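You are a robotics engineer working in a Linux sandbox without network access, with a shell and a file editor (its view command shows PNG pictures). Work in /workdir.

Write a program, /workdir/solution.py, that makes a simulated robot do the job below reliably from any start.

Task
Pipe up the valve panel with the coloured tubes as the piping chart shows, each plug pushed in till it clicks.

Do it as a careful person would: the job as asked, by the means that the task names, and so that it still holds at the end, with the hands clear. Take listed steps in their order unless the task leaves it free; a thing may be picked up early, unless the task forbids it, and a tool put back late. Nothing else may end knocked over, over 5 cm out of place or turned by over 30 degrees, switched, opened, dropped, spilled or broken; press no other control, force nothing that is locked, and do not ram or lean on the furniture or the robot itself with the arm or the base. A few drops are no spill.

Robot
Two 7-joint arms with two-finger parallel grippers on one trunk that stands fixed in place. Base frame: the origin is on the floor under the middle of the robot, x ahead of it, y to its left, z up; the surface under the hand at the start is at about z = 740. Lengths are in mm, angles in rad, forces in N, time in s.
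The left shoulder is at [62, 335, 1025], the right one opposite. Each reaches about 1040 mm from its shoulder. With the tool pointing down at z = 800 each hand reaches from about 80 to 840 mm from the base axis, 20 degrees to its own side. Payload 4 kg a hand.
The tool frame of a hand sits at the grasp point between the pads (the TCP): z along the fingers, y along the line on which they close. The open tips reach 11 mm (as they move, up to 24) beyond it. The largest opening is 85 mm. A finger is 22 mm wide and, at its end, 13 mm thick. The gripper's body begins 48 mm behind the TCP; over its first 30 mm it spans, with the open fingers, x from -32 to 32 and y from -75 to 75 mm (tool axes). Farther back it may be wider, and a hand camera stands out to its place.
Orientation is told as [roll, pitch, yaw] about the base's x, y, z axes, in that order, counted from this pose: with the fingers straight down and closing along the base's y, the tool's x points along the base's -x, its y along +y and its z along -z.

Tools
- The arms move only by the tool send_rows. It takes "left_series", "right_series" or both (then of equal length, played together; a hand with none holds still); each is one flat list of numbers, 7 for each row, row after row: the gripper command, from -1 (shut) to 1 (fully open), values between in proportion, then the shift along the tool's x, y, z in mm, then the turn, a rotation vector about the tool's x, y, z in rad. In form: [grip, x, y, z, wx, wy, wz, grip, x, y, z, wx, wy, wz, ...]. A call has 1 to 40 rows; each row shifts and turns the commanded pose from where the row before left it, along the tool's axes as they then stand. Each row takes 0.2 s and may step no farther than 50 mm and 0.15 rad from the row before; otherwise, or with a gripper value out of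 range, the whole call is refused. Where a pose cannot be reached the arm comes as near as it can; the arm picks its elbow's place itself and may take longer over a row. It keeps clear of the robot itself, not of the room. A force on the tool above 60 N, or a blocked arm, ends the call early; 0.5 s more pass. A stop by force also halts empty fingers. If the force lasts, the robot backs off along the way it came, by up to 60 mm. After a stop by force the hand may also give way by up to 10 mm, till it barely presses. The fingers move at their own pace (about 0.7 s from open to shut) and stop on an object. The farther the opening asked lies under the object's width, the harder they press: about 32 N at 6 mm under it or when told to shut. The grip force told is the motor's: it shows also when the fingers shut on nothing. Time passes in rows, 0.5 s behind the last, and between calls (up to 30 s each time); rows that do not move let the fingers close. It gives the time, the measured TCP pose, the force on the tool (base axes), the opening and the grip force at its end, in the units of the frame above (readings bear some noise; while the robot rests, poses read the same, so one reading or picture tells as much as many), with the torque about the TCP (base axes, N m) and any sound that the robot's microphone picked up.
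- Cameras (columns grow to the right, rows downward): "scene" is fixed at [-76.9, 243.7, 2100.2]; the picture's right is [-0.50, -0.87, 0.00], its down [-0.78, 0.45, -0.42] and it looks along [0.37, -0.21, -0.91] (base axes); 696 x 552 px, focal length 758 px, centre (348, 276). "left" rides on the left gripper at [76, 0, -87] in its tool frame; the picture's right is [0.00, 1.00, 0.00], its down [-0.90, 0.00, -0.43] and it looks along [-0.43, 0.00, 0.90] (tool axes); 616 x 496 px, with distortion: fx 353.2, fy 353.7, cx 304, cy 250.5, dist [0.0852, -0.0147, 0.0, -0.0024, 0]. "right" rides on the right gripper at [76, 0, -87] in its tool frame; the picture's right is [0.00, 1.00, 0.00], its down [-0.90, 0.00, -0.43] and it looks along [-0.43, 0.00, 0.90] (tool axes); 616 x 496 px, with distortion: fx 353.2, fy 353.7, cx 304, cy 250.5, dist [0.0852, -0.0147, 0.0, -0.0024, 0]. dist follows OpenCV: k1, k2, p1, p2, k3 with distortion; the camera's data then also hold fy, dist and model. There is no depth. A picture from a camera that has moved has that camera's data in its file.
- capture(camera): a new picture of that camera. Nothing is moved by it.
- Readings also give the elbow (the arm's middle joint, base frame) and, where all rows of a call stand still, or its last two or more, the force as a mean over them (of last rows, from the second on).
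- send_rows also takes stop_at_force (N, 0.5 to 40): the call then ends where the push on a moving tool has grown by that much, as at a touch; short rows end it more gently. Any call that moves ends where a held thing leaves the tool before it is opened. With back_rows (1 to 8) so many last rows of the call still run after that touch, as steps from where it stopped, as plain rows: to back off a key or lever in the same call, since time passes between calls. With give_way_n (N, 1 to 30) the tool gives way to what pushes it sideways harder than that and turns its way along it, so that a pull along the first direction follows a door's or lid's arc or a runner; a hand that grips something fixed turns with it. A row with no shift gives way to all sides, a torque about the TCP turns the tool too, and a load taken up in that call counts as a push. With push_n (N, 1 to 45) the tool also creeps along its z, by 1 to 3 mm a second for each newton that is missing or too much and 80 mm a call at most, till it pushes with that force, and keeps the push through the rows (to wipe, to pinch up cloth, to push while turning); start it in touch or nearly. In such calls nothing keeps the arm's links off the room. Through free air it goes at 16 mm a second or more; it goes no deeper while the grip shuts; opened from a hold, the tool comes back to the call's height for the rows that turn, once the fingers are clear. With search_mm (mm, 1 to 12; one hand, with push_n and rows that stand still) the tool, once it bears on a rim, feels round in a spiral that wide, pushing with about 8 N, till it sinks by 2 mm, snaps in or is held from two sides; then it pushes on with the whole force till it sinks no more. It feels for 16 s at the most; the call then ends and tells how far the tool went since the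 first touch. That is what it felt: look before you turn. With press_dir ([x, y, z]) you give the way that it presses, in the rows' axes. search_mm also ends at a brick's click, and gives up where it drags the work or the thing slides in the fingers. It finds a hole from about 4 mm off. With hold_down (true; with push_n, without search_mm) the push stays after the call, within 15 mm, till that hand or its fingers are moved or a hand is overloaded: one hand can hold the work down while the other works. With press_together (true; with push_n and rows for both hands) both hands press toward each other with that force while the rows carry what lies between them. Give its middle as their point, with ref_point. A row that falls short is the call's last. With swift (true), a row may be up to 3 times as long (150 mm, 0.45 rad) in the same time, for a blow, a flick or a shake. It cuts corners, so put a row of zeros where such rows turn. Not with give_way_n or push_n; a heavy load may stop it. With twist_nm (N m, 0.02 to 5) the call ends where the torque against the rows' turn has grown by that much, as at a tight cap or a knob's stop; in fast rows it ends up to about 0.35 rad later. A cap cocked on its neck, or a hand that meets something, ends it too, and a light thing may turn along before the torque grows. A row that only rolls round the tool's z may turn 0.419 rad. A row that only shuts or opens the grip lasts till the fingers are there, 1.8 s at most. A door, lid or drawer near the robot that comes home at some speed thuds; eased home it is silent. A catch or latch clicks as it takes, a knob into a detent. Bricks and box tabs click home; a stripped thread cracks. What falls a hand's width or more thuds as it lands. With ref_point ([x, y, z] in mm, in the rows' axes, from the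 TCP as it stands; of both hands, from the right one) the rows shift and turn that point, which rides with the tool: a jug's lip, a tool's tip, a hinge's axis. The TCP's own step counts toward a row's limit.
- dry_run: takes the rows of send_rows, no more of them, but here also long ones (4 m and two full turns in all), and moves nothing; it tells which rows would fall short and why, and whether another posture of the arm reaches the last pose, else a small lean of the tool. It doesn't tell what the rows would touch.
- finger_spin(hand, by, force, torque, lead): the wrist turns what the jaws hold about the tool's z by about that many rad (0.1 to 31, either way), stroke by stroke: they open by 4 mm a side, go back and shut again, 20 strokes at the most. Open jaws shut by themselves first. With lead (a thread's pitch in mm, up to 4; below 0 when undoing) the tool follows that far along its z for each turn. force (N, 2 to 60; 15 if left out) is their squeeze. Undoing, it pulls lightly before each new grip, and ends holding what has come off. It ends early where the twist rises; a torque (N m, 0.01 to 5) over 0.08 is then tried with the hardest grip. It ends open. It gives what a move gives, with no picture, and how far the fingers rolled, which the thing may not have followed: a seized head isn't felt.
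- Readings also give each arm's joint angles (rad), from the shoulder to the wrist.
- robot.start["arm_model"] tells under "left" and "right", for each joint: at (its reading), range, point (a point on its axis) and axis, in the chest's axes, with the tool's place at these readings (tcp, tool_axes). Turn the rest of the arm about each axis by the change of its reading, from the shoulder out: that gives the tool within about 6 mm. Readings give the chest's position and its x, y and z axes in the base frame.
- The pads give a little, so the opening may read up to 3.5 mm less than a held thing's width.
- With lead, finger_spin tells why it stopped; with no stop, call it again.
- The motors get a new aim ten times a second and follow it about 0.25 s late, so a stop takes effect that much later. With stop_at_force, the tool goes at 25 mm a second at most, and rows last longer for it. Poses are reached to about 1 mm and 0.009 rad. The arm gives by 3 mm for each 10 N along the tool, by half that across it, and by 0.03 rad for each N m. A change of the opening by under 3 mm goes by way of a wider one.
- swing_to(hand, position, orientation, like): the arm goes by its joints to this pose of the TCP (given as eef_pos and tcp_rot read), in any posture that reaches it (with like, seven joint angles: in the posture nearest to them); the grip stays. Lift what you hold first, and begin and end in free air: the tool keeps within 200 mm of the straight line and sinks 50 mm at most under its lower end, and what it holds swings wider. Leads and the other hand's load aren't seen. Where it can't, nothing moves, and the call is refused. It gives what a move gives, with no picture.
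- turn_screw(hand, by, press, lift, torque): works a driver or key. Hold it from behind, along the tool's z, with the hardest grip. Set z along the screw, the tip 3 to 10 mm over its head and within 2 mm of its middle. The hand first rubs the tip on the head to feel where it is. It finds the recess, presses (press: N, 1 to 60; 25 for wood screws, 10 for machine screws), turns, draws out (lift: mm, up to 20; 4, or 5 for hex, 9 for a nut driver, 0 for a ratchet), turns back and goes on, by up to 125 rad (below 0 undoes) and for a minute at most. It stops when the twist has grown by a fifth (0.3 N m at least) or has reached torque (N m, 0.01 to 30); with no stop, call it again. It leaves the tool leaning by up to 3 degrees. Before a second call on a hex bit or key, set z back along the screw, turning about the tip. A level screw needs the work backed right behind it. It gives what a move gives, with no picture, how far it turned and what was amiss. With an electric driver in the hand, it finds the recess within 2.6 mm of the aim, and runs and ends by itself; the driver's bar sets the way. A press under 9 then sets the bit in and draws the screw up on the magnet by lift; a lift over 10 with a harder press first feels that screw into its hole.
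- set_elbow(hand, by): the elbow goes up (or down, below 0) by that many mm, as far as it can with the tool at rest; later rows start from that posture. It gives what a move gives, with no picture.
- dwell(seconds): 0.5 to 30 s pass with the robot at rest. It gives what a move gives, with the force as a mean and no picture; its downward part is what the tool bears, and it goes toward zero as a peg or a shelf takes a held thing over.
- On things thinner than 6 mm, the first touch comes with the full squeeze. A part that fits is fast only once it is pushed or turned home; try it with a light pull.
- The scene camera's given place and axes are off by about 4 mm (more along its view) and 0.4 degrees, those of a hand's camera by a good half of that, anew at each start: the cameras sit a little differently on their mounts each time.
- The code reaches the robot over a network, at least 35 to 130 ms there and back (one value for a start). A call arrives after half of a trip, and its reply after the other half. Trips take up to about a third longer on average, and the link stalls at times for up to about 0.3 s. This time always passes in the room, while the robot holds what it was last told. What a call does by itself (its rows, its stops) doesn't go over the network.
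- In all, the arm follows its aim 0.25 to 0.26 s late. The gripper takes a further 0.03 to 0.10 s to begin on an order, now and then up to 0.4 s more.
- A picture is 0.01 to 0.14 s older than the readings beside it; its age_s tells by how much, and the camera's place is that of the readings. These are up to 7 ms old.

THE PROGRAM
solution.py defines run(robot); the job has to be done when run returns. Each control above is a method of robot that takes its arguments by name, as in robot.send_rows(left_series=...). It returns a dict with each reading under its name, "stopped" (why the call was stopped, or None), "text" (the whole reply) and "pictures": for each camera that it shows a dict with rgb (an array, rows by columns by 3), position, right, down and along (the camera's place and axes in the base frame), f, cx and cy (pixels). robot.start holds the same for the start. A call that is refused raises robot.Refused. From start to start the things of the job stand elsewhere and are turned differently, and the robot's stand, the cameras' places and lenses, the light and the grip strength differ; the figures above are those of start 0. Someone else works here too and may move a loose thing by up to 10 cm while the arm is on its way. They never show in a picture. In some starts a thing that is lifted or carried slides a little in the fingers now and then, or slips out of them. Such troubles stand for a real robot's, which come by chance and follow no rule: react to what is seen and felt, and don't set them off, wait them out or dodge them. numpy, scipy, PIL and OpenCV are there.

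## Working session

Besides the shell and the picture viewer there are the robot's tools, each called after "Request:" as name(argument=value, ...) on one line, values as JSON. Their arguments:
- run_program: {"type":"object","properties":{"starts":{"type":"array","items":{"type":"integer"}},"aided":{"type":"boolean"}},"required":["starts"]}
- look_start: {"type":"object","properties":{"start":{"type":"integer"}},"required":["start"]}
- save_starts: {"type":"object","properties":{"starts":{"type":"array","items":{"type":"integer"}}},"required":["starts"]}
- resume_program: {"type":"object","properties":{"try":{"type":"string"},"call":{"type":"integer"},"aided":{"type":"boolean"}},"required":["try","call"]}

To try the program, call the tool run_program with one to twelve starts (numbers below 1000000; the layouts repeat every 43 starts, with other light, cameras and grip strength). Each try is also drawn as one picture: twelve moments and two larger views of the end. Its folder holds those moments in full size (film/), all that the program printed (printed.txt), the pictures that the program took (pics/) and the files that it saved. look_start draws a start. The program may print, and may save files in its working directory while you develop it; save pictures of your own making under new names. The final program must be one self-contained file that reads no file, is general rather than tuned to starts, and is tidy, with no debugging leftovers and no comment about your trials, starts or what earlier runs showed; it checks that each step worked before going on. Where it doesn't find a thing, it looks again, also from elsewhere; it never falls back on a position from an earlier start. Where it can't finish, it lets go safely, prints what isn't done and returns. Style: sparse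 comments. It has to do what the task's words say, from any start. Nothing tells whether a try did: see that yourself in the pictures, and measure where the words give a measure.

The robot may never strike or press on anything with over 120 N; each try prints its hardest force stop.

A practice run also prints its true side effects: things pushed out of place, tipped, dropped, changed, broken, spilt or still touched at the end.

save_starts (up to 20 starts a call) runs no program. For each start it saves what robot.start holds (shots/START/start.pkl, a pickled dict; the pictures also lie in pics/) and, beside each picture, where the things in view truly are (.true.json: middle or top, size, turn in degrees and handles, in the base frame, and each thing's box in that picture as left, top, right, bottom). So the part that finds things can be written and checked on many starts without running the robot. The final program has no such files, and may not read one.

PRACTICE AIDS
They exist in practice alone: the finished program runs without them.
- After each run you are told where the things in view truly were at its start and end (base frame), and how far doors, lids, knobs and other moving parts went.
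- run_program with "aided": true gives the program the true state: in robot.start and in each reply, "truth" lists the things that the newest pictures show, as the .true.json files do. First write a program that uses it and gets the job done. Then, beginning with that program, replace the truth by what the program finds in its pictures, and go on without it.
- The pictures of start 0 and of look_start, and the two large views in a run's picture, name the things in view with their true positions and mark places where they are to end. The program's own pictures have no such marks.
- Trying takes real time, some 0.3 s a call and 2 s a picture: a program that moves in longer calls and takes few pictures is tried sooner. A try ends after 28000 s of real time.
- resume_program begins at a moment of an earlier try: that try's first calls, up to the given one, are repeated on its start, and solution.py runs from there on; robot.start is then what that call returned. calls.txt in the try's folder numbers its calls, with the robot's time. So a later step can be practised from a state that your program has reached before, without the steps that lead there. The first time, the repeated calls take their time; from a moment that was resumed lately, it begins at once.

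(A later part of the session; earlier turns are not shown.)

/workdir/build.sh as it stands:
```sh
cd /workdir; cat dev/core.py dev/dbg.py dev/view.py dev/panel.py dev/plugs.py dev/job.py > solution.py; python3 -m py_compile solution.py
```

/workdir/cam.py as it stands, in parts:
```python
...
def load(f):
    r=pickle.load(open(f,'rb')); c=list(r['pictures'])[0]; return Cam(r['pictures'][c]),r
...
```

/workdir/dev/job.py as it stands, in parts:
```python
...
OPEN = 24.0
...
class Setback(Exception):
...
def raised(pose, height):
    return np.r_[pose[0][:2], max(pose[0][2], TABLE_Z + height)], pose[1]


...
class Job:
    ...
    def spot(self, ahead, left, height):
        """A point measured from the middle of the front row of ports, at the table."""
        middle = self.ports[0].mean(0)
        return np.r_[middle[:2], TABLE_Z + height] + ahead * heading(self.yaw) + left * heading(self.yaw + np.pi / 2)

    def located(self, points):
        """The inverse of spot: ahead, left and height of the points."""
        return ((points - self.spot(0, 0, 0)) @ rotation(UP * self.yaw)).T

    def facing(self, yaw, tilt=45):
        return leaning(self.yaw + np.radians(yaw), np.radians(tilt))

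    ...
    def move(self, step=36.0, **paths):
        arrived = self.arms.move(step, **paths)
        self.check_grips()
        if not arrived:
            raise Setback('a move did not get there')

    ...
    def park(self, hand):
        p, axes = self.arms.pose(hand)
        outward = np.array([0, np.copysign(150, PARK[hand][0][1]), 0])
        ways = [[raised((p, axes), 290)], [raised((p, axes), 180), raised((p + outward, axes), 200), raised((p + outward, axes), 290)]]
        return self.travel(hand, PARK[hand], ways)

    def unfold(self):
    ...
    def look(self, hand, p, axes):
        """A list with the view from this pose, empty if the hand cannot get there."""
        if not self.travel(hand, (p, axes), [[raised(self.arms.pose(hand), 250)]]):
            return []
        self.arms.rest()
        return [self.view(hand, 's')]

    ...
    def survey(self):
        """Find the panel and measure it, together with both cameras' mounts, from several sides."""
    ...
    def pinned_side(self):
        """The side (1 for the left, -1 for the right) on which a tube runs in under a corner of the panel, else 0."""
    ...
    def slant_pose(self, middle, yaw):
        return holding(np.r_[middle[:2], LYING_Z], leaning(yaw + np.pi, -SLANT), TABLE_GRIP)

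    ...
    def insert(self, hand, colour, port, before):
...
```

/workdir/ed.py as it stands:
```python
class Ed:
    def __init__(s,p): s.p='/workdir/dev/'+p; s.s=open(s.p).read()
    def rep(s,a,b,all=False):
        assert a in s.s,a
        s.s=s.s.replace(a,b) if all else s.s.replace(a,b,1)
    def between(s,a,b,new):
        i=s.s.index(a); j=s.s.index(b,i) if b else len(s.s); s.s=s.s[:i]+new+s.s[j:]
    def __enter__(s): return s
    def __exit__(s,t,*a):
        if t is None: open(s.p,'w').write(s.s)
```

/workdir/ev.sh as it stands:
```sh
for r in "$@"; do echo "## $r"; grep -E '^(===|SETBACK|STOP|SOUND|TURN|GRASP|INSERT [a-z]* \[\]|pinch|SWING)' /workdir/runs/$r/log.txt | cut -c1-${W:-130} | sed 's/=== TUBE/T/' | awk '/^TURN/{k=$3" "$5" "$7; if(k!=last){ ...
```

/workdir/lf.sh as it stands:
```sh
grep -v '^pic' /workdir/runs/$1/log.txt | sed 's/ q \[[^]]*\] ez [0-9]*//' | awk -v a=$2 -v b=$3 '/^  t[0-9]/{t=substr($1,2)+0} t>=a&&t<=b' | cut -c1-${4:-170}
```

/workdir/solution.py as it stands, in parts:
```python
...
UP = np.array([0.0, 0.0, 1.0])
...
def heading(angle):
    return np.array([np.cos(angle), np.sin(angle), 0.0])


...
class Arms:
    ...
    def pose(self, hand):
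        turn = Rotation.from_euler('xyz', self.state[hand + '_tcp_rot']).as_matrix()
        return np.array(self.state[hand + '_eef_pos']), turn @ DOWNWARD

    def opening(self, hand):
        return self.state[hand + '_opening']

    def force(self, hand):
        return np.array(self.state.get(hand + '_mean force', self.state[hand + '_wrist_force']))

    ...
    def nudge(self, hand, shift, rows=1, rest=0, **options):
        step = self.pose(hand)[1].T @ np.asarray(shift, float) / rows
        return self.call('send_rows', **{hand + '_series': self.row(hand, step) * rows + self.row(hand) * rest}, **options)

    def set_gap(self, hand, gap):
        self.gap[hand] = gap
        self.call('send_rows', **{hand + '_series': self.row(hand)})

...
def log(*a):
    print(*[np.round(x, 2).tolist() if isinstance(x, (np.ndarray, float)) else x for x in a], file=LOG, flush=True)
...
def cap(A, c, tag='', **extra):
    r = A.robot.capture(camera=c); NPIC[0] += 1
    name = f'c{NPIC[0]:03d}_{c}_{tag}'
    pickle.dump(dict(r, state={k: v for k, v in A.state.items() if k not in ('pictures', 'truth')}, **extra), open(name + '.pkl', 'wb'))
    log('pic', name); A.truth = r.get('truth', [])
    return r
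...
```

```bash
cd /workdir; W=120 sh ev.sh 036_start15 036_start58 036_start101 036_start144; sh lf.sh 036_start144 104 128 140
```

```text
## 036_start15
SOUND PINNED 1
SOUND JOG [-4.58, 4.63, -17.92] [25.68, 169.22, 79.3] 45.2 [0.1, -0.02, -0.97]
SOUND LOWER [-6.14, 7.76, 0.07] [28.51, 171.03, 62.3]
SOUND JOG [-3.31, 0.06, -18.76] [44.45, 166.72, 70.0] 47.2 [0.03, 0.01, -1.17]
SOUND LOWER [-8.61, 3.67, -2.6] [45.21, 169.07, 58.2]
SOUND MOVED [581.04, 36.73, -0.08]
SOUND PINNED 0

## 036_start58
SOUND PINNED 1
SOUND JOG [-4.13, 5.88, -17.95] [27.38, 171.28, 72.8] 45.1 [0.12, 0.09, -1.02]
SOUND LOWER [-8.73, 9.89, 0.08] [27.92, 173.45, 58.8]
STOP t133 stopped in row 4 (left hand): the held thing left the tool; the commanded pose is now the measured one
STOP t136 stopped in row 11 (left hand): the held thing left the tool; the commanded pose is now the measured one
SOUND t136 heard: thud
SWING t136 left [0.489, 0.41, 0.365, 1.417, -0.183, 1.295, -1.792]
SOUND MOVED [572.65, 76.77, -0.04]
SOUND PINNED 1
SOUND PINNED 1

## 036_start101
SOUND PINNED 1
SOUND PINNED 1
SOUND JOG [6.9, -5.94, -20.26] [-58.35, 167.05, 73.8] 45.4 [-0.01, 0.14, 1.37]
SOUND LOWER [-0.7, 5.13, 1.19] [-60.16, 169.98, 60.9]
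SOUND MOVED [519.64, 39.15, 0.19]
SOUND PINNED 1
SOUND JOG [7.78, -4.47, -19.4] [-56.73, 167.04, 75.2] 45.2 [-0.11, 0.28, 1.45]
SOUND LOWER [2.6, 1.97, -3.0] [-57.64, 168.14, 60.7]
SOUND JOG [-3.54, 9.14, -17.07] [-24.75, 169.56, 72.9] 45.4 [0.12, -0.17, 0.5]
SOUND LOWER [-6.0, 10.87, 0.62] [-24.26, 173.13, 59.6]
SOUND MOVED [503.26, 50.16, 0.22]

## 036_start144
SOUND PINNED 1
SOUND JOG [-5.4, 4.61, -17.74] [25.96, 167.73, 80.9] 44.8 [0.06, 0.02, -1.37]
SOUND LOWER [-9.02, 10.31, 1.02] [27.58, 170.92, 58.2]
STOP t139 stopped in row 5 (left hand): the held thing left the tool; the commanded pose is now the measured one
STOP t145 stopped in row 7 (left hand): the held thing left the tool; the commanded pose is now the measured one
SOUND t145 heard: thud
SWING t145 left [-0.052, 0.347, 0.323, 1.471, -0.653, 1.614, -1.028]

  t105.4 l [489.6, 189.2, 797.1] [-86, 0] F [3.9, -3.9, -13.61] o 43.7
  t107.0 l [487.9, 186.5, 797.9] [-86, 0] F [2.94, -4.79, -19.21] o 43.7
  t108.5 l [488.1, 187.5, 803.2] [-86, 0] F [2.58, -4.7, -19.69] o 43.7
  t110.1 l [487.6, 186.9, 807.7] [-86, 0] F [4.04, -7.46, -20.18] o 43.7
  t111.7 l [486.9, 185.5, 813.2] [-86, 0] F [3.86, -8.4, -20.77] o 43.7
  t113.3 l [494.2, 189.3, 813.2] [-87, 0] F [0.49, -3.73, -19.03] o 43.7
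  t114.9 l [504.6, 191.9, 821.6] [-88, 0] F [-3.1, 1.29, -18.43] o 43.7
  t116.5 l [513.0, 194.6, 821.9] [-89, 0] F [-4.17, 2.81, -18.1] o 44.5
  t118.0 l [522.3, 195.3, 820.9] [-89, 0] F [-5.4, 4.61, -17.74] o 44.8
SOUND JOG [-5.4, 4.61, -17.74] [25.96, 167.73, 80.9] 44.8 [0.06, 0.02, -1.37]
  t119.5 l [521.1, 195.8, 817.9] [-89, -1] F [-5.59, 5.94, -17.89] o 44.8
  t120.8 l [520.9, 197.1, 815.5] [-88, 0] F [-5.02, 6.71, -17.57] o 44.8
  t122.2 l [521.9, 197.4, 813.7] [-88, 0] F [-5.63, 6.71, -17.16] o 45.3
  t123.6 l [521.2, 197.6, 809.5] [-88, -1] F [-5.18, 8.18, -17.69] o 45.3
  t124.9 l [522.2, 199.1, 806.9] [-88, -1] F [-5.14, 8.42, -16.81] o 45.3
  t126.3 l [522.0, 198.8, 802.9] [-88, -1] F [-5.62, 9.4, -17.13] o 45.3
  t127.7 l [523.6, 199.2, 801.1] [-88, -1] F [-5.52, 8.9, -16.95] o 45.3
```

View /workdir/runs/036_start144/film.png

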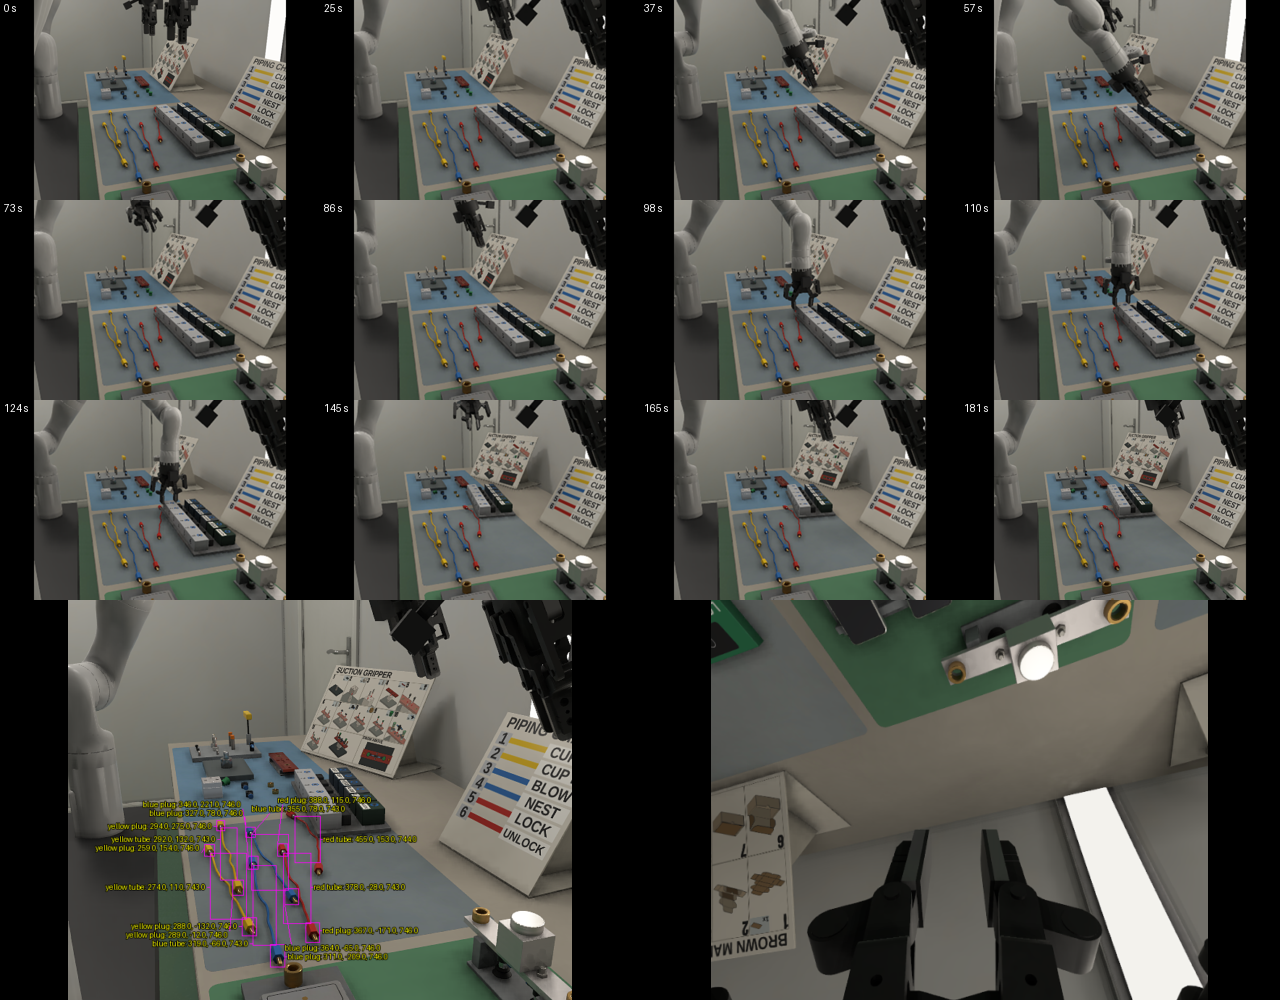

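```bash
cd /workdir; sh lf.sh 036_start144 128 150 150; echo; sh lf.sh 036_start58 120 140 150; echo;  sh lf.sh 036_start101 88 110 200
```

```text
  t129.1 l [522.2, 199.7, 800.5] [-88, -1] F [-6.84, 10.15, -12.78] o 45.3
  t130.4 l [522.6, 197.7, 799.9] [-88, -1] F [-7.09, 9.72, -9.23] o 45.3
  t131.8 l [522.7, 197.7, 799.5] [-88, 0] F [-8.8, 10.11, -4.24] o 45.3
  t133.2 l [523.7, 198.6, 798.2] [-88, 0] F [-9.02, 10.31, 1.02] o 45.3
SOUND LOWER [-9.02, 10.31, 1.02] [27.58, 170.92, 58.2]
  t135.5 l [524.3, 197.7, 800.9] [-89, 0] F [0.27, -0.18, -3.09] o 61.4
  t137.8 l [531.0, 193.5, 787.2] [-84, 1] F [0.4, 2.8, 27.1] o 65.5
STOP t139 stopped in row 5 (left hand): the held thing left the tool; the commanded pose is now the measured one
  t139.3 l [526.4, 192.3, 790.9] [-84, 1] F [-1.2, -0.3, 1.2] o 62.3 stopped in row 5 (left hand): the held thing left the tool; the commanded pose is
  t143.4 l [480.8, 329.7, 1078.2] [-80, 45] F [0.6, -3.7, -25.1] o 43.9
STOP t145 stopped in row 7 (left hand): the held thing left the tool; the commanded pose is now the measured one
SOUND t145 heard: thud
  t145.3 l [482.7, 275.0, 1093.6] [-96, 34] F [0.0, -4.4, -0.4] o 24.2 heard: thud stopped in row 7 (left hand): the held thing left the tool; the com
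SWING t145 left [-0.052, 0.347, 0.323, 1.471, -0.653, 1.614, -1.028]
  t146.2 l [482.0, 280.6, 1091.5] [-95, 34] F [-0.34, 0.07, -0.04] o 24.2
  t149.9 l [487.2, 24.0, 1079.3] [-176, -20] F [-0.7, -0.7, -0.1] o 24.2

  t121.3 l [523.4, 198.3, 805.9] [-88, -1] F [-4.56, 7.53, -17.3] o 45.1
  t122.6 l [523.3, 200.1, 803.2] [-87, -1] F [-4.18, 6.99, -17.43] o 45.1
  t124.0 l [524.1, 200.6, 799.3] [-87, -1] F [-5.05, 8.15, -15.78] o 45.1
  t125.3 l [524.2, 200.6, 798.9] [-87, -1] F [-5.5, 8.29, -12.19] o 45.1
  t126.7 l [523.8, 200.7, 800.1] [-87, -1] F [-7.14, 8.95, -6.23] o 45.1
  t128.0 l [523.0, 201.5, 798.8] [-87, 0] F [-8.73, 9.89, 0.08] o 45.1
SOUND LOWER [-8.73, 9.89, 0.08] [27.92, 173.45, 58.8]
  t129.9 l [525.7, 201.0, 800.3] [-88, -1] F [-0.15, -0.41, -3.5] o 61.9
  t132.2 l [532.0, 192.9, 788.1] [-84, 1] F [4.5, 2.3, 18.6] o 65.9
STOP t133 stopped in row 4 (left hand): the held thing left the tool; the commanded pose is now the measured one
  t133.4 l [527.1, 193.9, 788.4] [-84, 1] F [0.4, 0.5, 1.1] o 77.2 stopped in row 4 (left hand): the held thing left the tool; the commanded pose is n
STOP t136 stopped in row 11 (left hand): the held thing left the tool; the commanded pose is now the measured one
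SOUND t136 heard: thud
  t136.1 l [529.1, 201.3, 1027.9] [-84, 3] F [0.4, 5.0, 2.3] o 24.2 heard: thud stopped in row 11 (left hand): the held thing left the tool; the comma
SWING t136 left [0.489, 0.41, 0.365, 1.417, -0.183, 1.295, -1.792]
  t137.1 l [526.9, 196.4, 1060.4] [-84, 3] F [1.0, -0.4, -0.1] o 24.2

  t92.5 l [479.6, 329.4, 1078.7] [-80, 45] F [0.0, -0.2, 0.4] o 23.9
  t96.0 l [488.0, 192.4, 829.6] [-86, 0] F [0.8, 0.7, 0.0] o 62.1
  t98.5 l [495.1, 192.8, 790.1] [-86, 0] F [3.4, 2.5, 13.6] o 64.0
  t101.6 l [491.5, 191.3, 931.0] [-86, 0] F [-0.3, -0.1, -0.5] o 61.8
  t105.2 l [480.4, 330.7, 1080.2] [-80, 45] F [0.6, 0.6, -0.3] o 24.0
```

```bash
cd /workdir; python3 - <<'E'
import sys; sys.path.insert(0,'/workdir')
from ed import Ed
with Ed('job.py') as e:
    e.between("    def free_tube(self", "    def slant_pose(self", '''    def shift_panel(self, side, back):
        """Lift one end of the panel by its front block, jog it back by so much and set it down again."""
        arms, hand = self.arms, 'left' if side > 0 else 'right'
        block = self.spot(-7, 150 * side, 54), self.facing(-90, 0)
        self.park('left')
        arms.gap[hand] = 62
        if arms.move(**{hand: [raised(block, 200), raised(block, 90)]}) and arms.move(10, **{hand: [block]}):
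            arms.set_gap(hand, 0)
            for _ in range(10):
                if arms.pose(hand)[0][2] < block[0][2] + 25 and arms.force(hand)[2] > -30:
                    arms.nudge(hand, 5 * UP, rows=3, rest=2)
            cap(arms, hand, 'x')  #D
            for _ in range(round(abs(back) / 8)):
                arms.nudge(hand, np.copysign(9, back) * heading(self.yaw), rows=3, rest=2)
            log('SOUND JOG', back, arms.force(hand), self.located(arms.pose(hand)[0]), arms.opening(hand), arms.state[hand + '_wrist_torque'])  #D
            cap(arms, hand, 'x')  #D
            for _ in range(25):
                if arms.force(hand)[2] < -3:
                    arms.nudge(hand, -3 * UP, rest=3)
            log('SOUND LOWER', arms.force(hand), self.located(arms.pose(hand)[0]))  #D
            arms.set_gap(hand, 62)
        if not any(arms.move(20, **{hand: [raised(arms.pose(hand), 200)]}) for _ in range(3)):
            raise Setback('the hand does not come clear of the panel')
        arms.gap[hand] = OPEN
        self.park(hand)
        self.survey()

    def free_tube(self):
        """If a tube is caught under the panel, work that end backward until the tube lies clear."""
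        side = self.pinned_side()
        home = self.spot(0, 150 * side, 0)
        for goal in (32, 48, 0, 32, 48, 0, 32, 48):
            if not side or (goal == 0 and not self.pinned_side()):
                break
            self.shift_panel(side, goal + self.located(home)[0])

''')
    e.between("        for shifts in ([36, 18]","        for column in sorted(range(6)","        job.free_tube()\n")
E
cat > dev/pin.py <<'E'

def run(robot):
    job = Job(robot); arms = job.arms
    job.unfold(); job.survey()
    job.free_tube()
    job.look('left', job.spot(-20, 170, 200), job.facing(-180, -20))
E
sh build.sh && cat dev/pin.py >> solution.py
```

```text
(no output)
```

Request:
run_program(starts=[15,58,101,144])

```text
start 15: the program ran to its end; ended at 603 s after 445 calls; force stops 0; side effects: none; picture: runs/037_start15/film.png
truly, at the start (base frame, mm): yellow tube middle [274.0, 11.0, 743.0]; yellow plug middle [259.0, 154.0, 746.0], turned -102.0 degrees; yellow plug middle [288.0, -132.0, 746.0], turned -115.0 degrees; yellow tube middle [292.0, 132.0, 743.0]; yellow plug middle [294.0, 275.0, 746.0], turned -109.0 degrees; yellow plug middle [289.0, -12.0, 746.0], turned -122.0 degrees; blue tube middle [319.0, -65.0, 743.0]; blue plug middle [327.0, 78.0, 746.0], turned -132.0 degrees; blue plug middle [311.0, -209.0, 746.0], turned -70.0 degrees; blue tube middle [355.0, 78.0, 743.0]; blue plug middle [346.0, 221.0, 746.0], turned -126.0 degrees; blue plug middle [364.0, -65.0, 746.0], turned -63.0 degrees; red tube middle [378.0, -28.0, 743.0]; red plug middle [388.0, 115.0, 746.0], turned -106.0 degrees; red plug middle [367.0, -171.0, 746.0], turned -126.0 degrees; red tube middle [452.0, 120.0, 744.0]
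truly, at the end (base frame, mm): yellow tube middle [274.0, 11.0, 743.0]; yellow plug middle [259.0, 154.0, 746.0], turned -102.0 degrees; yellow plug middle [288.0, -132.0, 746.0], turned -115.0 degrees; yellow tube middle [292.0, 132.0, 743.0]; yellow plug middle [294.0, 275.0, 746.0], turned -109.0 degrees; yellow plug middle [289.0, -12.0, 746.0], turned -122.0 degrees; blue tube middle [319.0, -65.0, 743.0]; blue plug middle [327.0, 78.0, 746.0], turned -132.0 degrees; blue plug middle [311.0, -209.0, 746.0], turned -70.0 degrees; blue tube middle [355.0, 78.0, 743.0]; blue plug middle [346.0, 221.0, 746.0], turned -126.0 degrees; blue plug middle [364.0, -65.0, 746.0], turned -63.0 degrees; red tube middle [378.0, -28.0, 743.0]; red plug middle [388.0, 115.0, 746.0], turned -106.0 degrees; red plug middle [367.0, -171.0, 746.0], turned -126.0 degrees; red tube middle [473.0, 135.0, 744.0]

start 58: the program ran to its end; ended at 312 s after 229 calls; force stops 0; side effects: none; picture: runs/037_start58/film.png
truly, at the start (base frame, mm): yellow tube middle [274.0, 11.0, 743.0]; yellow plug middle [259.0, 154.0, 746.0], turned -102.0 degrees; yellow plug middle [288.0, -132.0, 746.0], turned -115.0 degrees; yellow tube middle [292.0, 132.0, 743.0]; yellow plug middle [294.0, 275.0, 746.0], turned -109.0 degrees; yellow plug middle [289.0, -12.0, 746.0], turned -122.0 degrees; blue tube middle [319.0, -65.0, 743.0]; blue plug middle [327.0, 78.0, 746.0], turned -132.0 degrees; blue plug middle [311.0, -209.0, 746.0], turned -70.0 degrees; blue tube middle [355.0, 78.0, 743.0]; blue plug middle [346.0, 221.0, 746.0], turned -126.0 degrees; blue plug middle [364.0, -65.0, 746.0], turned -63.0 degrees; red tube middle [378.0, -28.0, 743.0];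 red plug middle [388.0, 115.0, 746.0], turned -106.0 degrees; red plug middle [367.0, -171.0, 746.0], turned -126.0 degrees; red tube middle [452.0, 120.0, 744.0]
truly, at the end (base frame, mm): yellow tube middle [274.0, 11.0, 743.0]; yellow plug middle [288.0, -132.0, 746.0], turned -115.0 degrees; yellow tube middle [292.0, 132.0, 743.0]; yellow plug middle [294.0, 275.0, 746.0], turned -109.0 degrees; yellow plug middle [289.0, -12.0, 746.0], turned -122.0 degrees; blue tube middle [319.0, -65.0, 743.0]; blue plug middle [327.0, 78.0, 746.0], turned -132.0 degrees; blue plug middle [311.0, -209.0, 746.0], turned -70.0 degrees; blue tube middle [355.0, 78.0, 743.0]; blue plug middle [346.0, 221.0, 746.0], turned -126.0 degrees; blue plug middle [364.0, -65.0, 746.0], turned -63.0 degrees; red tube middle [378.0, -28.0, 743.0]; red plug middle [388.0, 115.0, 746.0], turned -106.0 degrees; red plug middle [367.0, -171.0, 746.0], turned -126.0 degrees; red tube middle [477.0, 138.0, 746.0]; red plug middle [430.0, 3.0, 746.0], turned -21.0 degrees

start 101: the program crashed; ended at 736 s after 548 calls; force stops 0; side effects: none; picture: runs/037_start101/film.png
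truly, at the start (base frame, mm): yellow tube middle [274.0, 11.0, 743.0]; yellow plug middle [259.0, 154.0, 746.0], turned -102.0 degrees; yellow plug middle [288.0, -132.0, 746.0], turned -115.0 degrees; yellow tube middle [292.0, 132.0, 743.0]; yellow plug middle [294.0, 275.0, 746.0], turned -109.0 degrees; yellow plug middle [289.0, -12.0, 746.0], turned -122.0 degrees; blue tube middle [319.0, -65.0, 743.0]; blue plug middle [327.0, 78.0, 746.0], turned -132.0 degrees; blue plug middle [311.0, -209.0, 746.0], turned -70.0 degrees; blue tube middle [355.0, 78.0, 743.0]; blue plug middle [346.0, 221.0, 746.0], turned -126.0 degrees; blue plug middle [364.0, -65.0, 746.0], turned -63.0 degrees; red tube middle [378.0, -28.0, 743.0]; red plug middle [388.0, 115.0, 746.0], turned -106.0 degrees; red plug middle [367.0, -171.0, 746.0], turned -126.0 degrees; red tube middle [452.0, 120.0, 744.0]
truly, at the end (base frame, mm): yellow tube middle [274.0, 11.0, 743.0]; yellow plug middle [288.0, -132.0, 746.0], turned -115.0 degrees; yellow plug middle [289.0, -12.0, 746.0], turned -122.0 degrees; blue tube middle [319.0, -65.0, 743.0]; blue plug middle [327.0, 78.0, 746.0], turned -132.0 degrees; blue plug middle [311.0, -209.0, 746.0], turned -70.0 degrees; blue tube middle [355.0, 78.0, 743.0]; blue plug middle [364.0, -65.0, 746.0], turned -63.0 degrees; red tube middle [378.0, -28.0, 743.0]; red plug middle [388.0, 115.0, 746.0], turned -106.0 degrees; red plug middle [367.0, -171.0, 746.0], turned -126.0 degrees; red tube middle [455.0, 165.0, 744.0]; red plug middle [437.0, 24.0, 746.0], turned -179.0 degrees; gripper head middle [555.0, -355.0, 793.0], turned -90.0 degrees; small black plate middle [455.0, -445.0, 760.0], turned -90.0 degrees; parking stand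 middle [555.0, -355.0, 761.0], turned -90.0 degrees
Traceback (most recent call last):
  File "solution.py", line 1213, in run
    job.free_tube()
    ~~~~~~~~~~~~~^^
  File "solution.py", line 747, in free_tube
    self.shift_panel(side, goal + self.located(home)[0])
    ~~~~~~~~~~~~~~~~^^^^^^^^^^^^^^^^^^^^^^^^^^^^^^^^^^^^
  File "solution.py", line 738, in shift_panel
    self.survey()
    ~~~~~~~~~~~^^
  File "solution.py", line 677, in survey
    self.white = {hand: white_of(views[hand], self.ports) for hand in OTHER}
                        ~~~~~~~~^^^^^^^^^^^^^^^^^^^^^^^^^
  File "solution.py", line 352, in white_of
    greys = np.vstack([np.stack([v.sample(v.rgb[..., k], between) for k in range(3)], -1) for v in views])
ValueError: need at least one array to concatenate

start 144: the program ran to its end; ended at 315 s after 230 calls; force stops 1, the hardest at 60 N; side effects: none; picture: runs/037_start144/film.png
truly, at the start (base frame, mm): yellow tube middle [274.0, 11.0, 743.0]; yellow plug middle [259.0, 154.0, 746.0], turned -102.0 degrees; yellow plug middle [288.0, -132.0, 746.0], turned -115.0 degrees; yellow tube middle [292.0, 132.0, 743.0]; yellow plug middle [294.0, 275.0, 746.0], turned -109.0 degrees; yellow plug middle [289.0, -12.0, 746.0], turned -122.0 degrees; blue tube middle [319.0, -66.0, 743.0]; blue plug middle [327.0, 78.0, 746.0], turned -132.0 degrees; blue plug middle [311.0, -209.0, 746.0], turned -70.0 degrees; blue tube middle [355.0, 78.0, 743.0]; blue plug middle [346.0, 221.0, 746.0], turned -126.0 degrees; blue plug middle [364.0, -65.0, 746.0], turned -63.0 degrees; red tube middle [378.0, -28.0, 743.0]; red plug middle [388.0, 115.0, 746.0], turned -106.0 degrees; red plug middle [367.0, -171.0, 746.0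], turned -126.0 degrees; red tube middle [452.0, 120.0, 744.0]
truly, at the end (base frame, mm): yellow tube middle [274.0, 11.0, 743.0]; yellow plug middle [259.0, 154.0, 746.0], turned -102.0 degrees; yellow plug middle [288.0, -132.0, 746.0], turned -115.0 degrees; yellow tube middle [292.0, 132.0, 743.0]; yellow plug middle [294.0, 275.0, 746.0], turned -109.0 degrees; yellow plug middle [289.0, -12.0, 746.0], turned -122.0 degrees; blue tube middle [319.0, -66.0, 743.0]; blue plug middle [327.0, 78.0, 746.0], turned -132.0 degrees; blue plug middle [311.0, -209.0, 746.0], turned -70.0 degrees; blue tube middle [355.0, 78.0, 743.0]; blue plug middle [346.0, 221.0, 746.0], turned -126.0 degrees; blue plug middle [364.0, -65.0, 746.0], turned -63.0 degrees; red tube middle [378.0, -28.0, 743.0]; red plug middle [388.0, 115.0, 746.0], turned -106.0 degrees; red plug middle [367.0, -171.0, 746.0], turned -126.0 degrees; red tube middle [414.0, 125.0, 745.0]
```

```bash
cd /workdir; for s in 15 58 101 144; do echo "## $s"; grep -E '^(SOUND|STOP|SWING|panel|NOREACH)' runs/037_start$s/log.txt | grep -v LOWER | cut -c1-110 | sed 's/^\(panel \[[^]]*\]\).*/\1/'; done; tail -12 runs/037_start101/log.txt | cut -c1-230; python3 - <<'E'
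import pickle,glob,cv2,numpy as np
ims=[]
for s in (15,58,101,144):
    f=sorted(glob.glob(f'runs/037_start{s}/c*_left_s.pkl'))[-1]
    ims.append(cv2.resize(list(pickle.load(open(f,'rb'))['pictures'].values())[0]['rgb'][...,::-1],None,fx=.7,fy=.7))
cv2.imwrite('v/a.png',np.hstack(ims))
E
```

```text
## 15
panel [553.39, 29.22, 0.07]
SOUND JOG 32.0 [-5.61, 5.48, -18.17] [25.46, 154.17, 91.8] 45.5 [0.09, 0.19, -1.2]
panel [571.39, 35.12, -0.03]
STOP t220 stopped in row 5 (left hand): the held thing left the tool; the commanded pose is now the measured o
SOUND JOG 15.86 [0.03, -0.01, -0.23] [12.53, 147.71, 79.0] 0.0 [0.01, -0.01, 0.02]
panel [571.04, 35.29, -0.03]
STOP t334 stopped in row 5 (left hand): the held thing left the tool; the commanded pose is now the measured o
SOUND JOG -31.72 [0.06, 0.4, -0.11] [-42.64, 150.06, 92.2] 0.0 [0.02, 0.0, 0.01]
panel [556.07, 38.38, 0.04]
STOP t420 stopped in row 5 (left hand): the held thing left the tool; the commanded pose is now the measured o
SOUND JOG 24.65 [-0.28, 0.05, -0.2] [21.17, 149.15, 79.4] 0.2 [0.03, 0.02, 0.02]
panel [557.02, 38.33, 0.03]
SOUND JOG 38.85 [-5.34, 7.65, -18.02] [35.54, 155.32, 82.4] 45.8 [0.08, 0.09, -1.26]
NOREACH right [521.0, 19.0, 870.0] [-176.0, -35.0] right hand would fall short: row 7, 8, 9 (row 7: joint 1 at
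NOREACH right [554.0, 46.0, 970.0] [-16.0, 0.0] right hand would fall short: row 3, 4, 5, 6, 7, 8, 9 (row 3: j
NOREACH right [514.0, 50.0, 855.0] [-16.0, 35.0] right hand would fall short: row 2, 3, 4, 5, 6, 7, 8, 9 (row 
panel [580.09, 43.43, -0.09]
## 58
panel [552.92, 29.8, 0.07]
SOUND JOG 32.0 [-5.84, 6.5, -18.13] [27.41, 156.98, 83.6] 45.5 [0.09, 0.07, -1.22]
panel [571.76, 33.68, -0.03]
SOUND JOG 15.21 [-3.27, 1.85, -19.42] [11.25, 152.87, 82.9] 44.5 [-0.01, 0.02, -0.92]
panel [580.34, 36.84, -0.08]
## 101
panel [552.75, 29.4, 0.07]
SOUND JOG 32.0 [-7.52, 7.61, -18.19] [23.47, 156.19, 83.2] 44.4 [0.02, 0.22, -1.71]
panel [571.58, 33.52, -0.02]
SOUND JOG 15.66 [-3.62, 0.5, -19.27] [7.05, 149.77, 80.8] 43.9 [0.02, 0.06, -1.05]
panel [579.25, 34.95, -0.06]
SOUND JOG -45.5 [7.18, -5.93, -21.06] [-61.14, 152.34, 82.6] 45.5 [-0.14, -0.29, 1.6]
panel [542.36, 49.67, 0.06]
SOUND JOG 39.56 [-7.1, 7.58, -17.88] [34.82, 157.21, 80.8] 45.5 [0.0, 0.23, -1.75]
panel [566.48, 52.95, -0.06]
SOUND JOG 17.04 [-3.74, 1.36, -19.32] [8.36, 151.38, 80.9] 43.9 [0.02, 0.1, -1.22]
NOREACH right [515.0, 30.0, 870.0] [-177.0, -35.0] right hand would fall short: row 6, 7, 8, 9 (row 6: joint 1
NOREACH right [549.0, 56.0, 970.0] [-17.0, 0.0] right hand would fall short: row 2, 3, 4, 5, 6, 7, 8, 9 (row 2
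NOREACH right [509.0, 61.0, 855.0] [-17.0, 35.0] right hand would fall short: row 2, 3, 4, 5, 6, 7, 8, 9 (row 
NOREACH right [500.0, -420.0, 1080.0] [-20.0, 25.0] right hand would fall short: row 2, 3 (row 2: joint 1 at i
panel [575.93, 54.74, -0.1]
SOUND JOG -45.37 [6.21, -5.75, -20.59] [-56.76, 149.21, 85.8] 45.7 [-0.13, -0.3, 1.59]
NOREACH right [517.0, 41.0, 940.0] [-91.0, -15.0] right hand would fall short: row 10 (row 10: joint 1 at its 
NOREACH right [487.0, 42.0, 870.0] [-171.0, -35.0] right hand would fall short: row 11, 12, 13 (row 11: joint 
NOREACH right [517.0, 71.0, 970.0] [-11.0, 0.0] right hand would fall short: row 7, 8, 9, 10 (row 7: joint 1 a
NOREACH right [478.0, 72.0, 855.0] [-11.0, 35.0] right hand would fall short: row 7, 8, 9, 10, 11 (row 7: join
## 144
panel [553.7, 29.22, 0.07]
STOP t105 stopped in row 5 (left hand): the force on the tool passed its limit at 60 N (the readings are from 
SOUND JOG 32.0 [-5.65, 4.0, -18.96] [25.27, 153.86, 79.5] 45.1 [0.04, 0.15, -1.33]
panel [569.32, 33.57, -0.03]
SOUND JOG 17.87 [-4.51, 3.29, -19.0] [7.58, 151.11, 82.0] 44.3 [-0.01, 0.07, -1.24]
panel [577.68, 36.15, -0.08]
  t724.2 l [489.1, 134.4, 910.3] [-181, -25] F [-0.2, 0.1, -1.0] o 24.0 q [1.3, 0.5, 1.0, 2.1, -0.5, 0.4, -0.0] ez 1400
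  t725.3 l [489.1, 134.4, 910.2] [-181, -25] F [-0.27, -0.07, -0.02] o 24.0 q [1.3, 0.5, 1.0, 2.1, -0.5, 0.4, -0.0] ez 1400
pic c073_left_s
  t730.1 l [529.4, 179.2, 891.3] [-81, 30] F [-1.1, -0.8, 0.2] o 24.0 q [0.6, 0.7, 1.0, 1.8, -1.2, 1.3, -0.9] ez 1330
  t731.2 l [529.5, 179.2, 891.2] [-81, 30] F [0.09, -0.24, -0.33] o 24.0 q [0.6, 0.7, 1.0, 1.8, -1.2, 1.3, -0.9] ez 1330
pic c074_left_s
  t734.6 l [478.5, 330.6, 1079.3] [-80, 45] F [0.0, -0.1, 0.1] o 24.0 q [0.2, 0.5, 1.0, 1.6, -1.0, 1.8, -0.8] ez 1393
NOREACH right [517.0, 41.0, 940.0] [-91.0, -15.0] right hand would fall short: row 10 (row 10: joint 1 at its end (1 is at the shoulder); short by 12.0 mm and 0.017 rad; another posture of the arm rea
NOREACH right [487.0, 42.0, 870.0] [-171.0, -35.0] right hand would fall short: row 11, 12, 13 (row 11: joint 1 at its end (1 is at the shoulder); short by 16.0 mm and 0.087 rad; another posture of the
NOREACH right [517.0, 71.0, 970.0] [-11.0, 0.0] right hand would fall short: row 7, 8, 9, 10 (row 7: joint 1 at its end (1 is at the shoulder); short by 32.0 mm and 0.035 rad; another posture of the
NOREACH right [478.0, 72.0, 855.0] [-11.0, 35.0] right hand would fall short: row 7, 8, 9, 10, 11 (row 7: joint 1 at its end (1 is at the shoulder); short by 21.0 mm and 0.017 rad; another posture of
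  t736.0 r [499.7, -420.3, 1080.1] [-20, 25] F [-0.1, 0.3, 0.2] o 24.0 q [2.0, -0.9, 1.0, 1.8, 1.2, 1.7, 1.9] ez 1278
```

View /workdir/v/a.png

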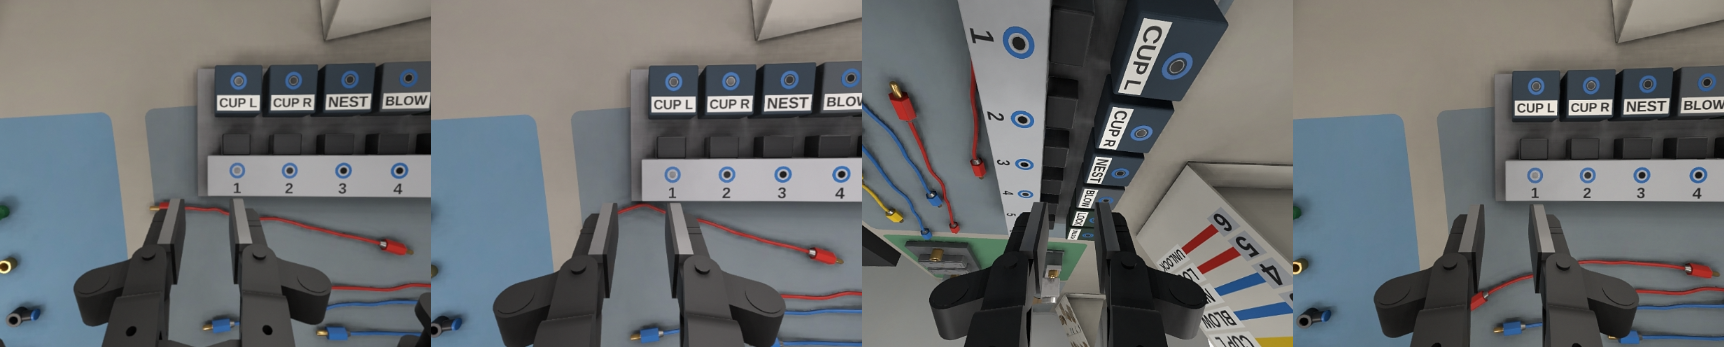

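```bash
cd /workdir && wc -l dev/*.py && cat build.sh && cat final.py && cat dev/core.py
```

```text
  162 dev/core.py
   38 dev/dbg.py
   41 dev/e1.py
   26 dev/e2.py
   16 dev/inject.py
  711 dev/job.py
   31 dev/kink.py
   94 dev/panel.py
    6 dev/pin.py
   28 dev/pin2.py
   34 dev/pin3.py
  143 dev/plugs.py
   60 dev/view.py
 1390 total
cd /workdir; cat dev/core.py dev/dbg.py dev/view.py dev/panel.py dev/plugs.py dev/job.py > solution.py; python3 -m py_compile solution.py
import re
src=''.join(open(f'/workdir/dev/{n}.py').read() for n in ('core','view','panel','plugs','job'))
src='\n'.join(l for l in src.split('\n') if not l.endswith('#D'))
src=src.replace("def view(self, hand, tag=''):","def view(self, hand):")
src=re.sub(r"(\.view\((?:\w+|'left'|'right')), '\w'\)",r"\1)",src)
open('/workdir/solution.py','w').write(src)
compile(src,'solution.py','exec')
assert not re.search(r"\b(log|cap|truly)\(",src)
import numpy as np
import cv2
from scipy import ndimage, optimize
from scipy.spatial.transform import Rotation

UP = np.array([0.0, 0.0, 1.0])
DOWNWARD = np.diag([-1.0, 1.0, -1.0])
SLANT = np.radians(45)
MID_YAW = {'left': np.radians(-205), 'right': np.radians(-120)}
OTHER = {'left': 'right', 'right': 'left'}


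def unit(v):
    return np.asarray(v, float) / np.linalg.norm(v)


def wrap(angle):
    return (angle + np.pi) % (2 * np.pi) - np.pi


def rotation(vector):
    return Rotation.from_rotvec(vector).as_matrix()


def rotvec(matrix):
    return Rotation.from_matrix(matrix).as_rotvec()


def heading(angle):
    return np.array([np.cos(angle), np.sin(angle), 0.0])


def leaning(yaw, tilt):
    """Tool axes; with tilt > 0 the fingers point toward yaw and the camera is underneath."""
    return rotation(UP * yaw) @ rotation([0, -tilt, 0]) @ DOWNWARD


def lean_of(axes, hand):
    """Yaw and tilt of tool axes, the yaw counted within the span that the hand's wrist can turn through."""
    yaw = np.arctan2(-axes[0, 1], axes[1, 1])
    return MID_YAW[hand] + wrap(yaw - MID_YAW[hand]), np.arctan2(axes[:, 2] @ heading(yaw), -axes[2, 2])


def sweep(hand, poses):
    """Key poses that lead from the first pose through the others, turning the way the wrist allows."""
    keys = []
    for (p0, axes0), (p1, axes1) in zip(poses, poses[1:]):
        a, b = np.array(lean_of(axes0, hand)), np.array(lean_of(axes1, hand))
        rolled = max(abs(axes0[2, 1]), abs(axes1[2, 1])) > 0.4
        n = 1 if rolled else int(np.ceil(max(1, abs(b - a).max() / 0.5)))
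        keys += [(p0 + (p1 - p0) * i / n, leaning(*(a + (b - a) * i / n))) for i in range(1, n)] + [(p1, axes1)]
    return keys


def angle_between(axes, others):
    return np.linalg.norm(rotvec(axes.T @ others))


def aligned(axes, pin, direction):
    """The tool axes turned as little as possible so that pin (tool frame) points along direction."""
    now = axes @ pin
    hinge = np.cross(now, direction)
    return rotation(hinge / max(np.linalg.norm(hinge), 1e-9) * np.arccos(np.clip(now @ direction, -1, 1))) @ axes


class Arms:
    def __init__(self, robot):
        self.robot = robot
        self.state = robot.start
        self.gap = {hand: self.opening(hand) for hand in OTHER}
        self.sounds = []

    def call(self, tool, **arguments):
        self.state = getattr(self.robot, tool)(**arguments)
        self.sounds += [line for line in self.state['text'].splitlines() if line.startswith('heard')]
        return self.state

    def heard(self, sound):
        """How often this sound has been heard so far."""
        return sum(line.count(sound) for line in self.sounds)

    def pose(self, hand):
        turn = Rotation.from_euler('xyz', self.state[hand + '_tcp_rot']).as_matrix()
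        return np.array(self.state[hand + '_eef_pos']), turn @ DOWNWARD

    def opening(self, hand):
        return self.state[hand + '_opening']

    def force(self, hand):
        return np.array(self.state.get(hand + '_mean force', self.state[hand + '_wrist_force']))

    def row(self, hand, shift=(0, 0, 0), turn=(0, 0, 0)):
        return [float(v) for v in (min(1, self.gap[hand] / 42.5 - 1), *shift, *turn)]

    def plan(self, paths, step, turn):
        """Rows that lead one hand or both through their poses in step, easing in and out."""
        legs = {}
        for hand, poses in paths.items():
            keys = [self.pose(hand)] + sweep(hand, [self.pose(hand)] + list(poses))
            cost = [max(np.linalg.norm(b[0] - a[0]) / step, angle_between(a[1], b[1]) / turn, 1e-3)
                    for a, b in zip(keys, keys[1:])]
            legs[hand] = keys, np.r_[0, np.cumsum(cost)]
        longest = max(marks[-1] for _, marks in legs.values())
        n = int(np.ceil(longest)) + (4 if longest > 1 else 0)
        pace = np.minimum(1, np.minimum(np.arange(n) + 0.5, n - 0.5 - np.arange(n)) / 4)
        series = {}
        for hand, (keys, marks) in legs.items():
            here, series[hand + '_series'] = keys[0], []
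            for at in np.cumsum(pace) / pace.sum() * marks[-1]:
                i = min(np.searchsorted(marks, at), len(keys) - 1)
                f = (at - marks[i - 1]) / (marks[i] - marks[i - 1])
                (p0, a0), (p1, a1) = keys[i - 1], keys[i]
                p, axes = p0 + (p1 - p0) * f, a0 @ rotation(rotvec(a0.T @ a1) * f)
                series[hand + '_series'] += self.row(hand, here[1].T @ (p - here[0]), rotvec(here[1].T @ axes))
                here = p, axes
        return series

    def can_reach(self, **paths):
        try:
            self.dry = self.robot.dry_run(**self.plan(paths, 90, 0.35))['text']  #D
            return 'every row is in reach' in self.dry  #D
            return 'every row is in reach' in self.robot.dry_run(**self.plan(paths, 90, 0.35))['text']
        except self.robot.Refused:
            self.dry = 'refused'  #D
            return False

    def can_visit(self, hand, poses):
        """Whether the hand can follow these poses and stop at each of them."""
        return all(self.can_reach(**{hand: poses[:n]}) for n in range(len(poses), 0, -1))

    def move(self, step=36.0, **paths):
        """Move if the whole way is in reach; tell whether the hands have arrived."""
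        if not self.can_reach(**paths):
            return False
        series = self.plan(paths, step, min(0.125, step / 220))
        for i in range(0, max(map(len, series.values())), 280):
            if self.call('send_rows', **{name: rows[i:i + 280] for name, rows in series.items()})['stopped']:
                return False
        return all(self.is_at(hand, *poses[-1]) for hand, poses in paths.items())

    def is_at(self, hand, p, axes):
        here = self.pose(hand)
        return np.linalg.norm(here[0] - p) < 10 and angle_between(here[1], axes) < 0.06

    def nudge(self, hand, shift, rows=1, rest=0, **options):
        step = self.pose(hand)[1].T @ np.asarray(shift, float) / rows
        return self.call('send_rows', **{hand + '_series': self.row(hand, step) * rows + self.row(hand) * rest}, **options)

    def set_gap(self, hand, gap):
        self.gap[hand] = gap
        self.call('send_rows', **{hand + '_series': self.row(hand)})

    def rest(self, seconds=0.5):
        self.call('dwell', seconds=seconds)

    def swing(self, hand, p, axes, like):
        angles = Rotation.from_matrix(axes @ DOWNWARD).as_euler('xyz')
        try:
            self.call('swing_to', hand=hand, position=p.tolist(), orientation=angles.tolist(), like=like)
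        except self.robot.Refused:
            return False
        return self.is_at(hand, p, axes)
```

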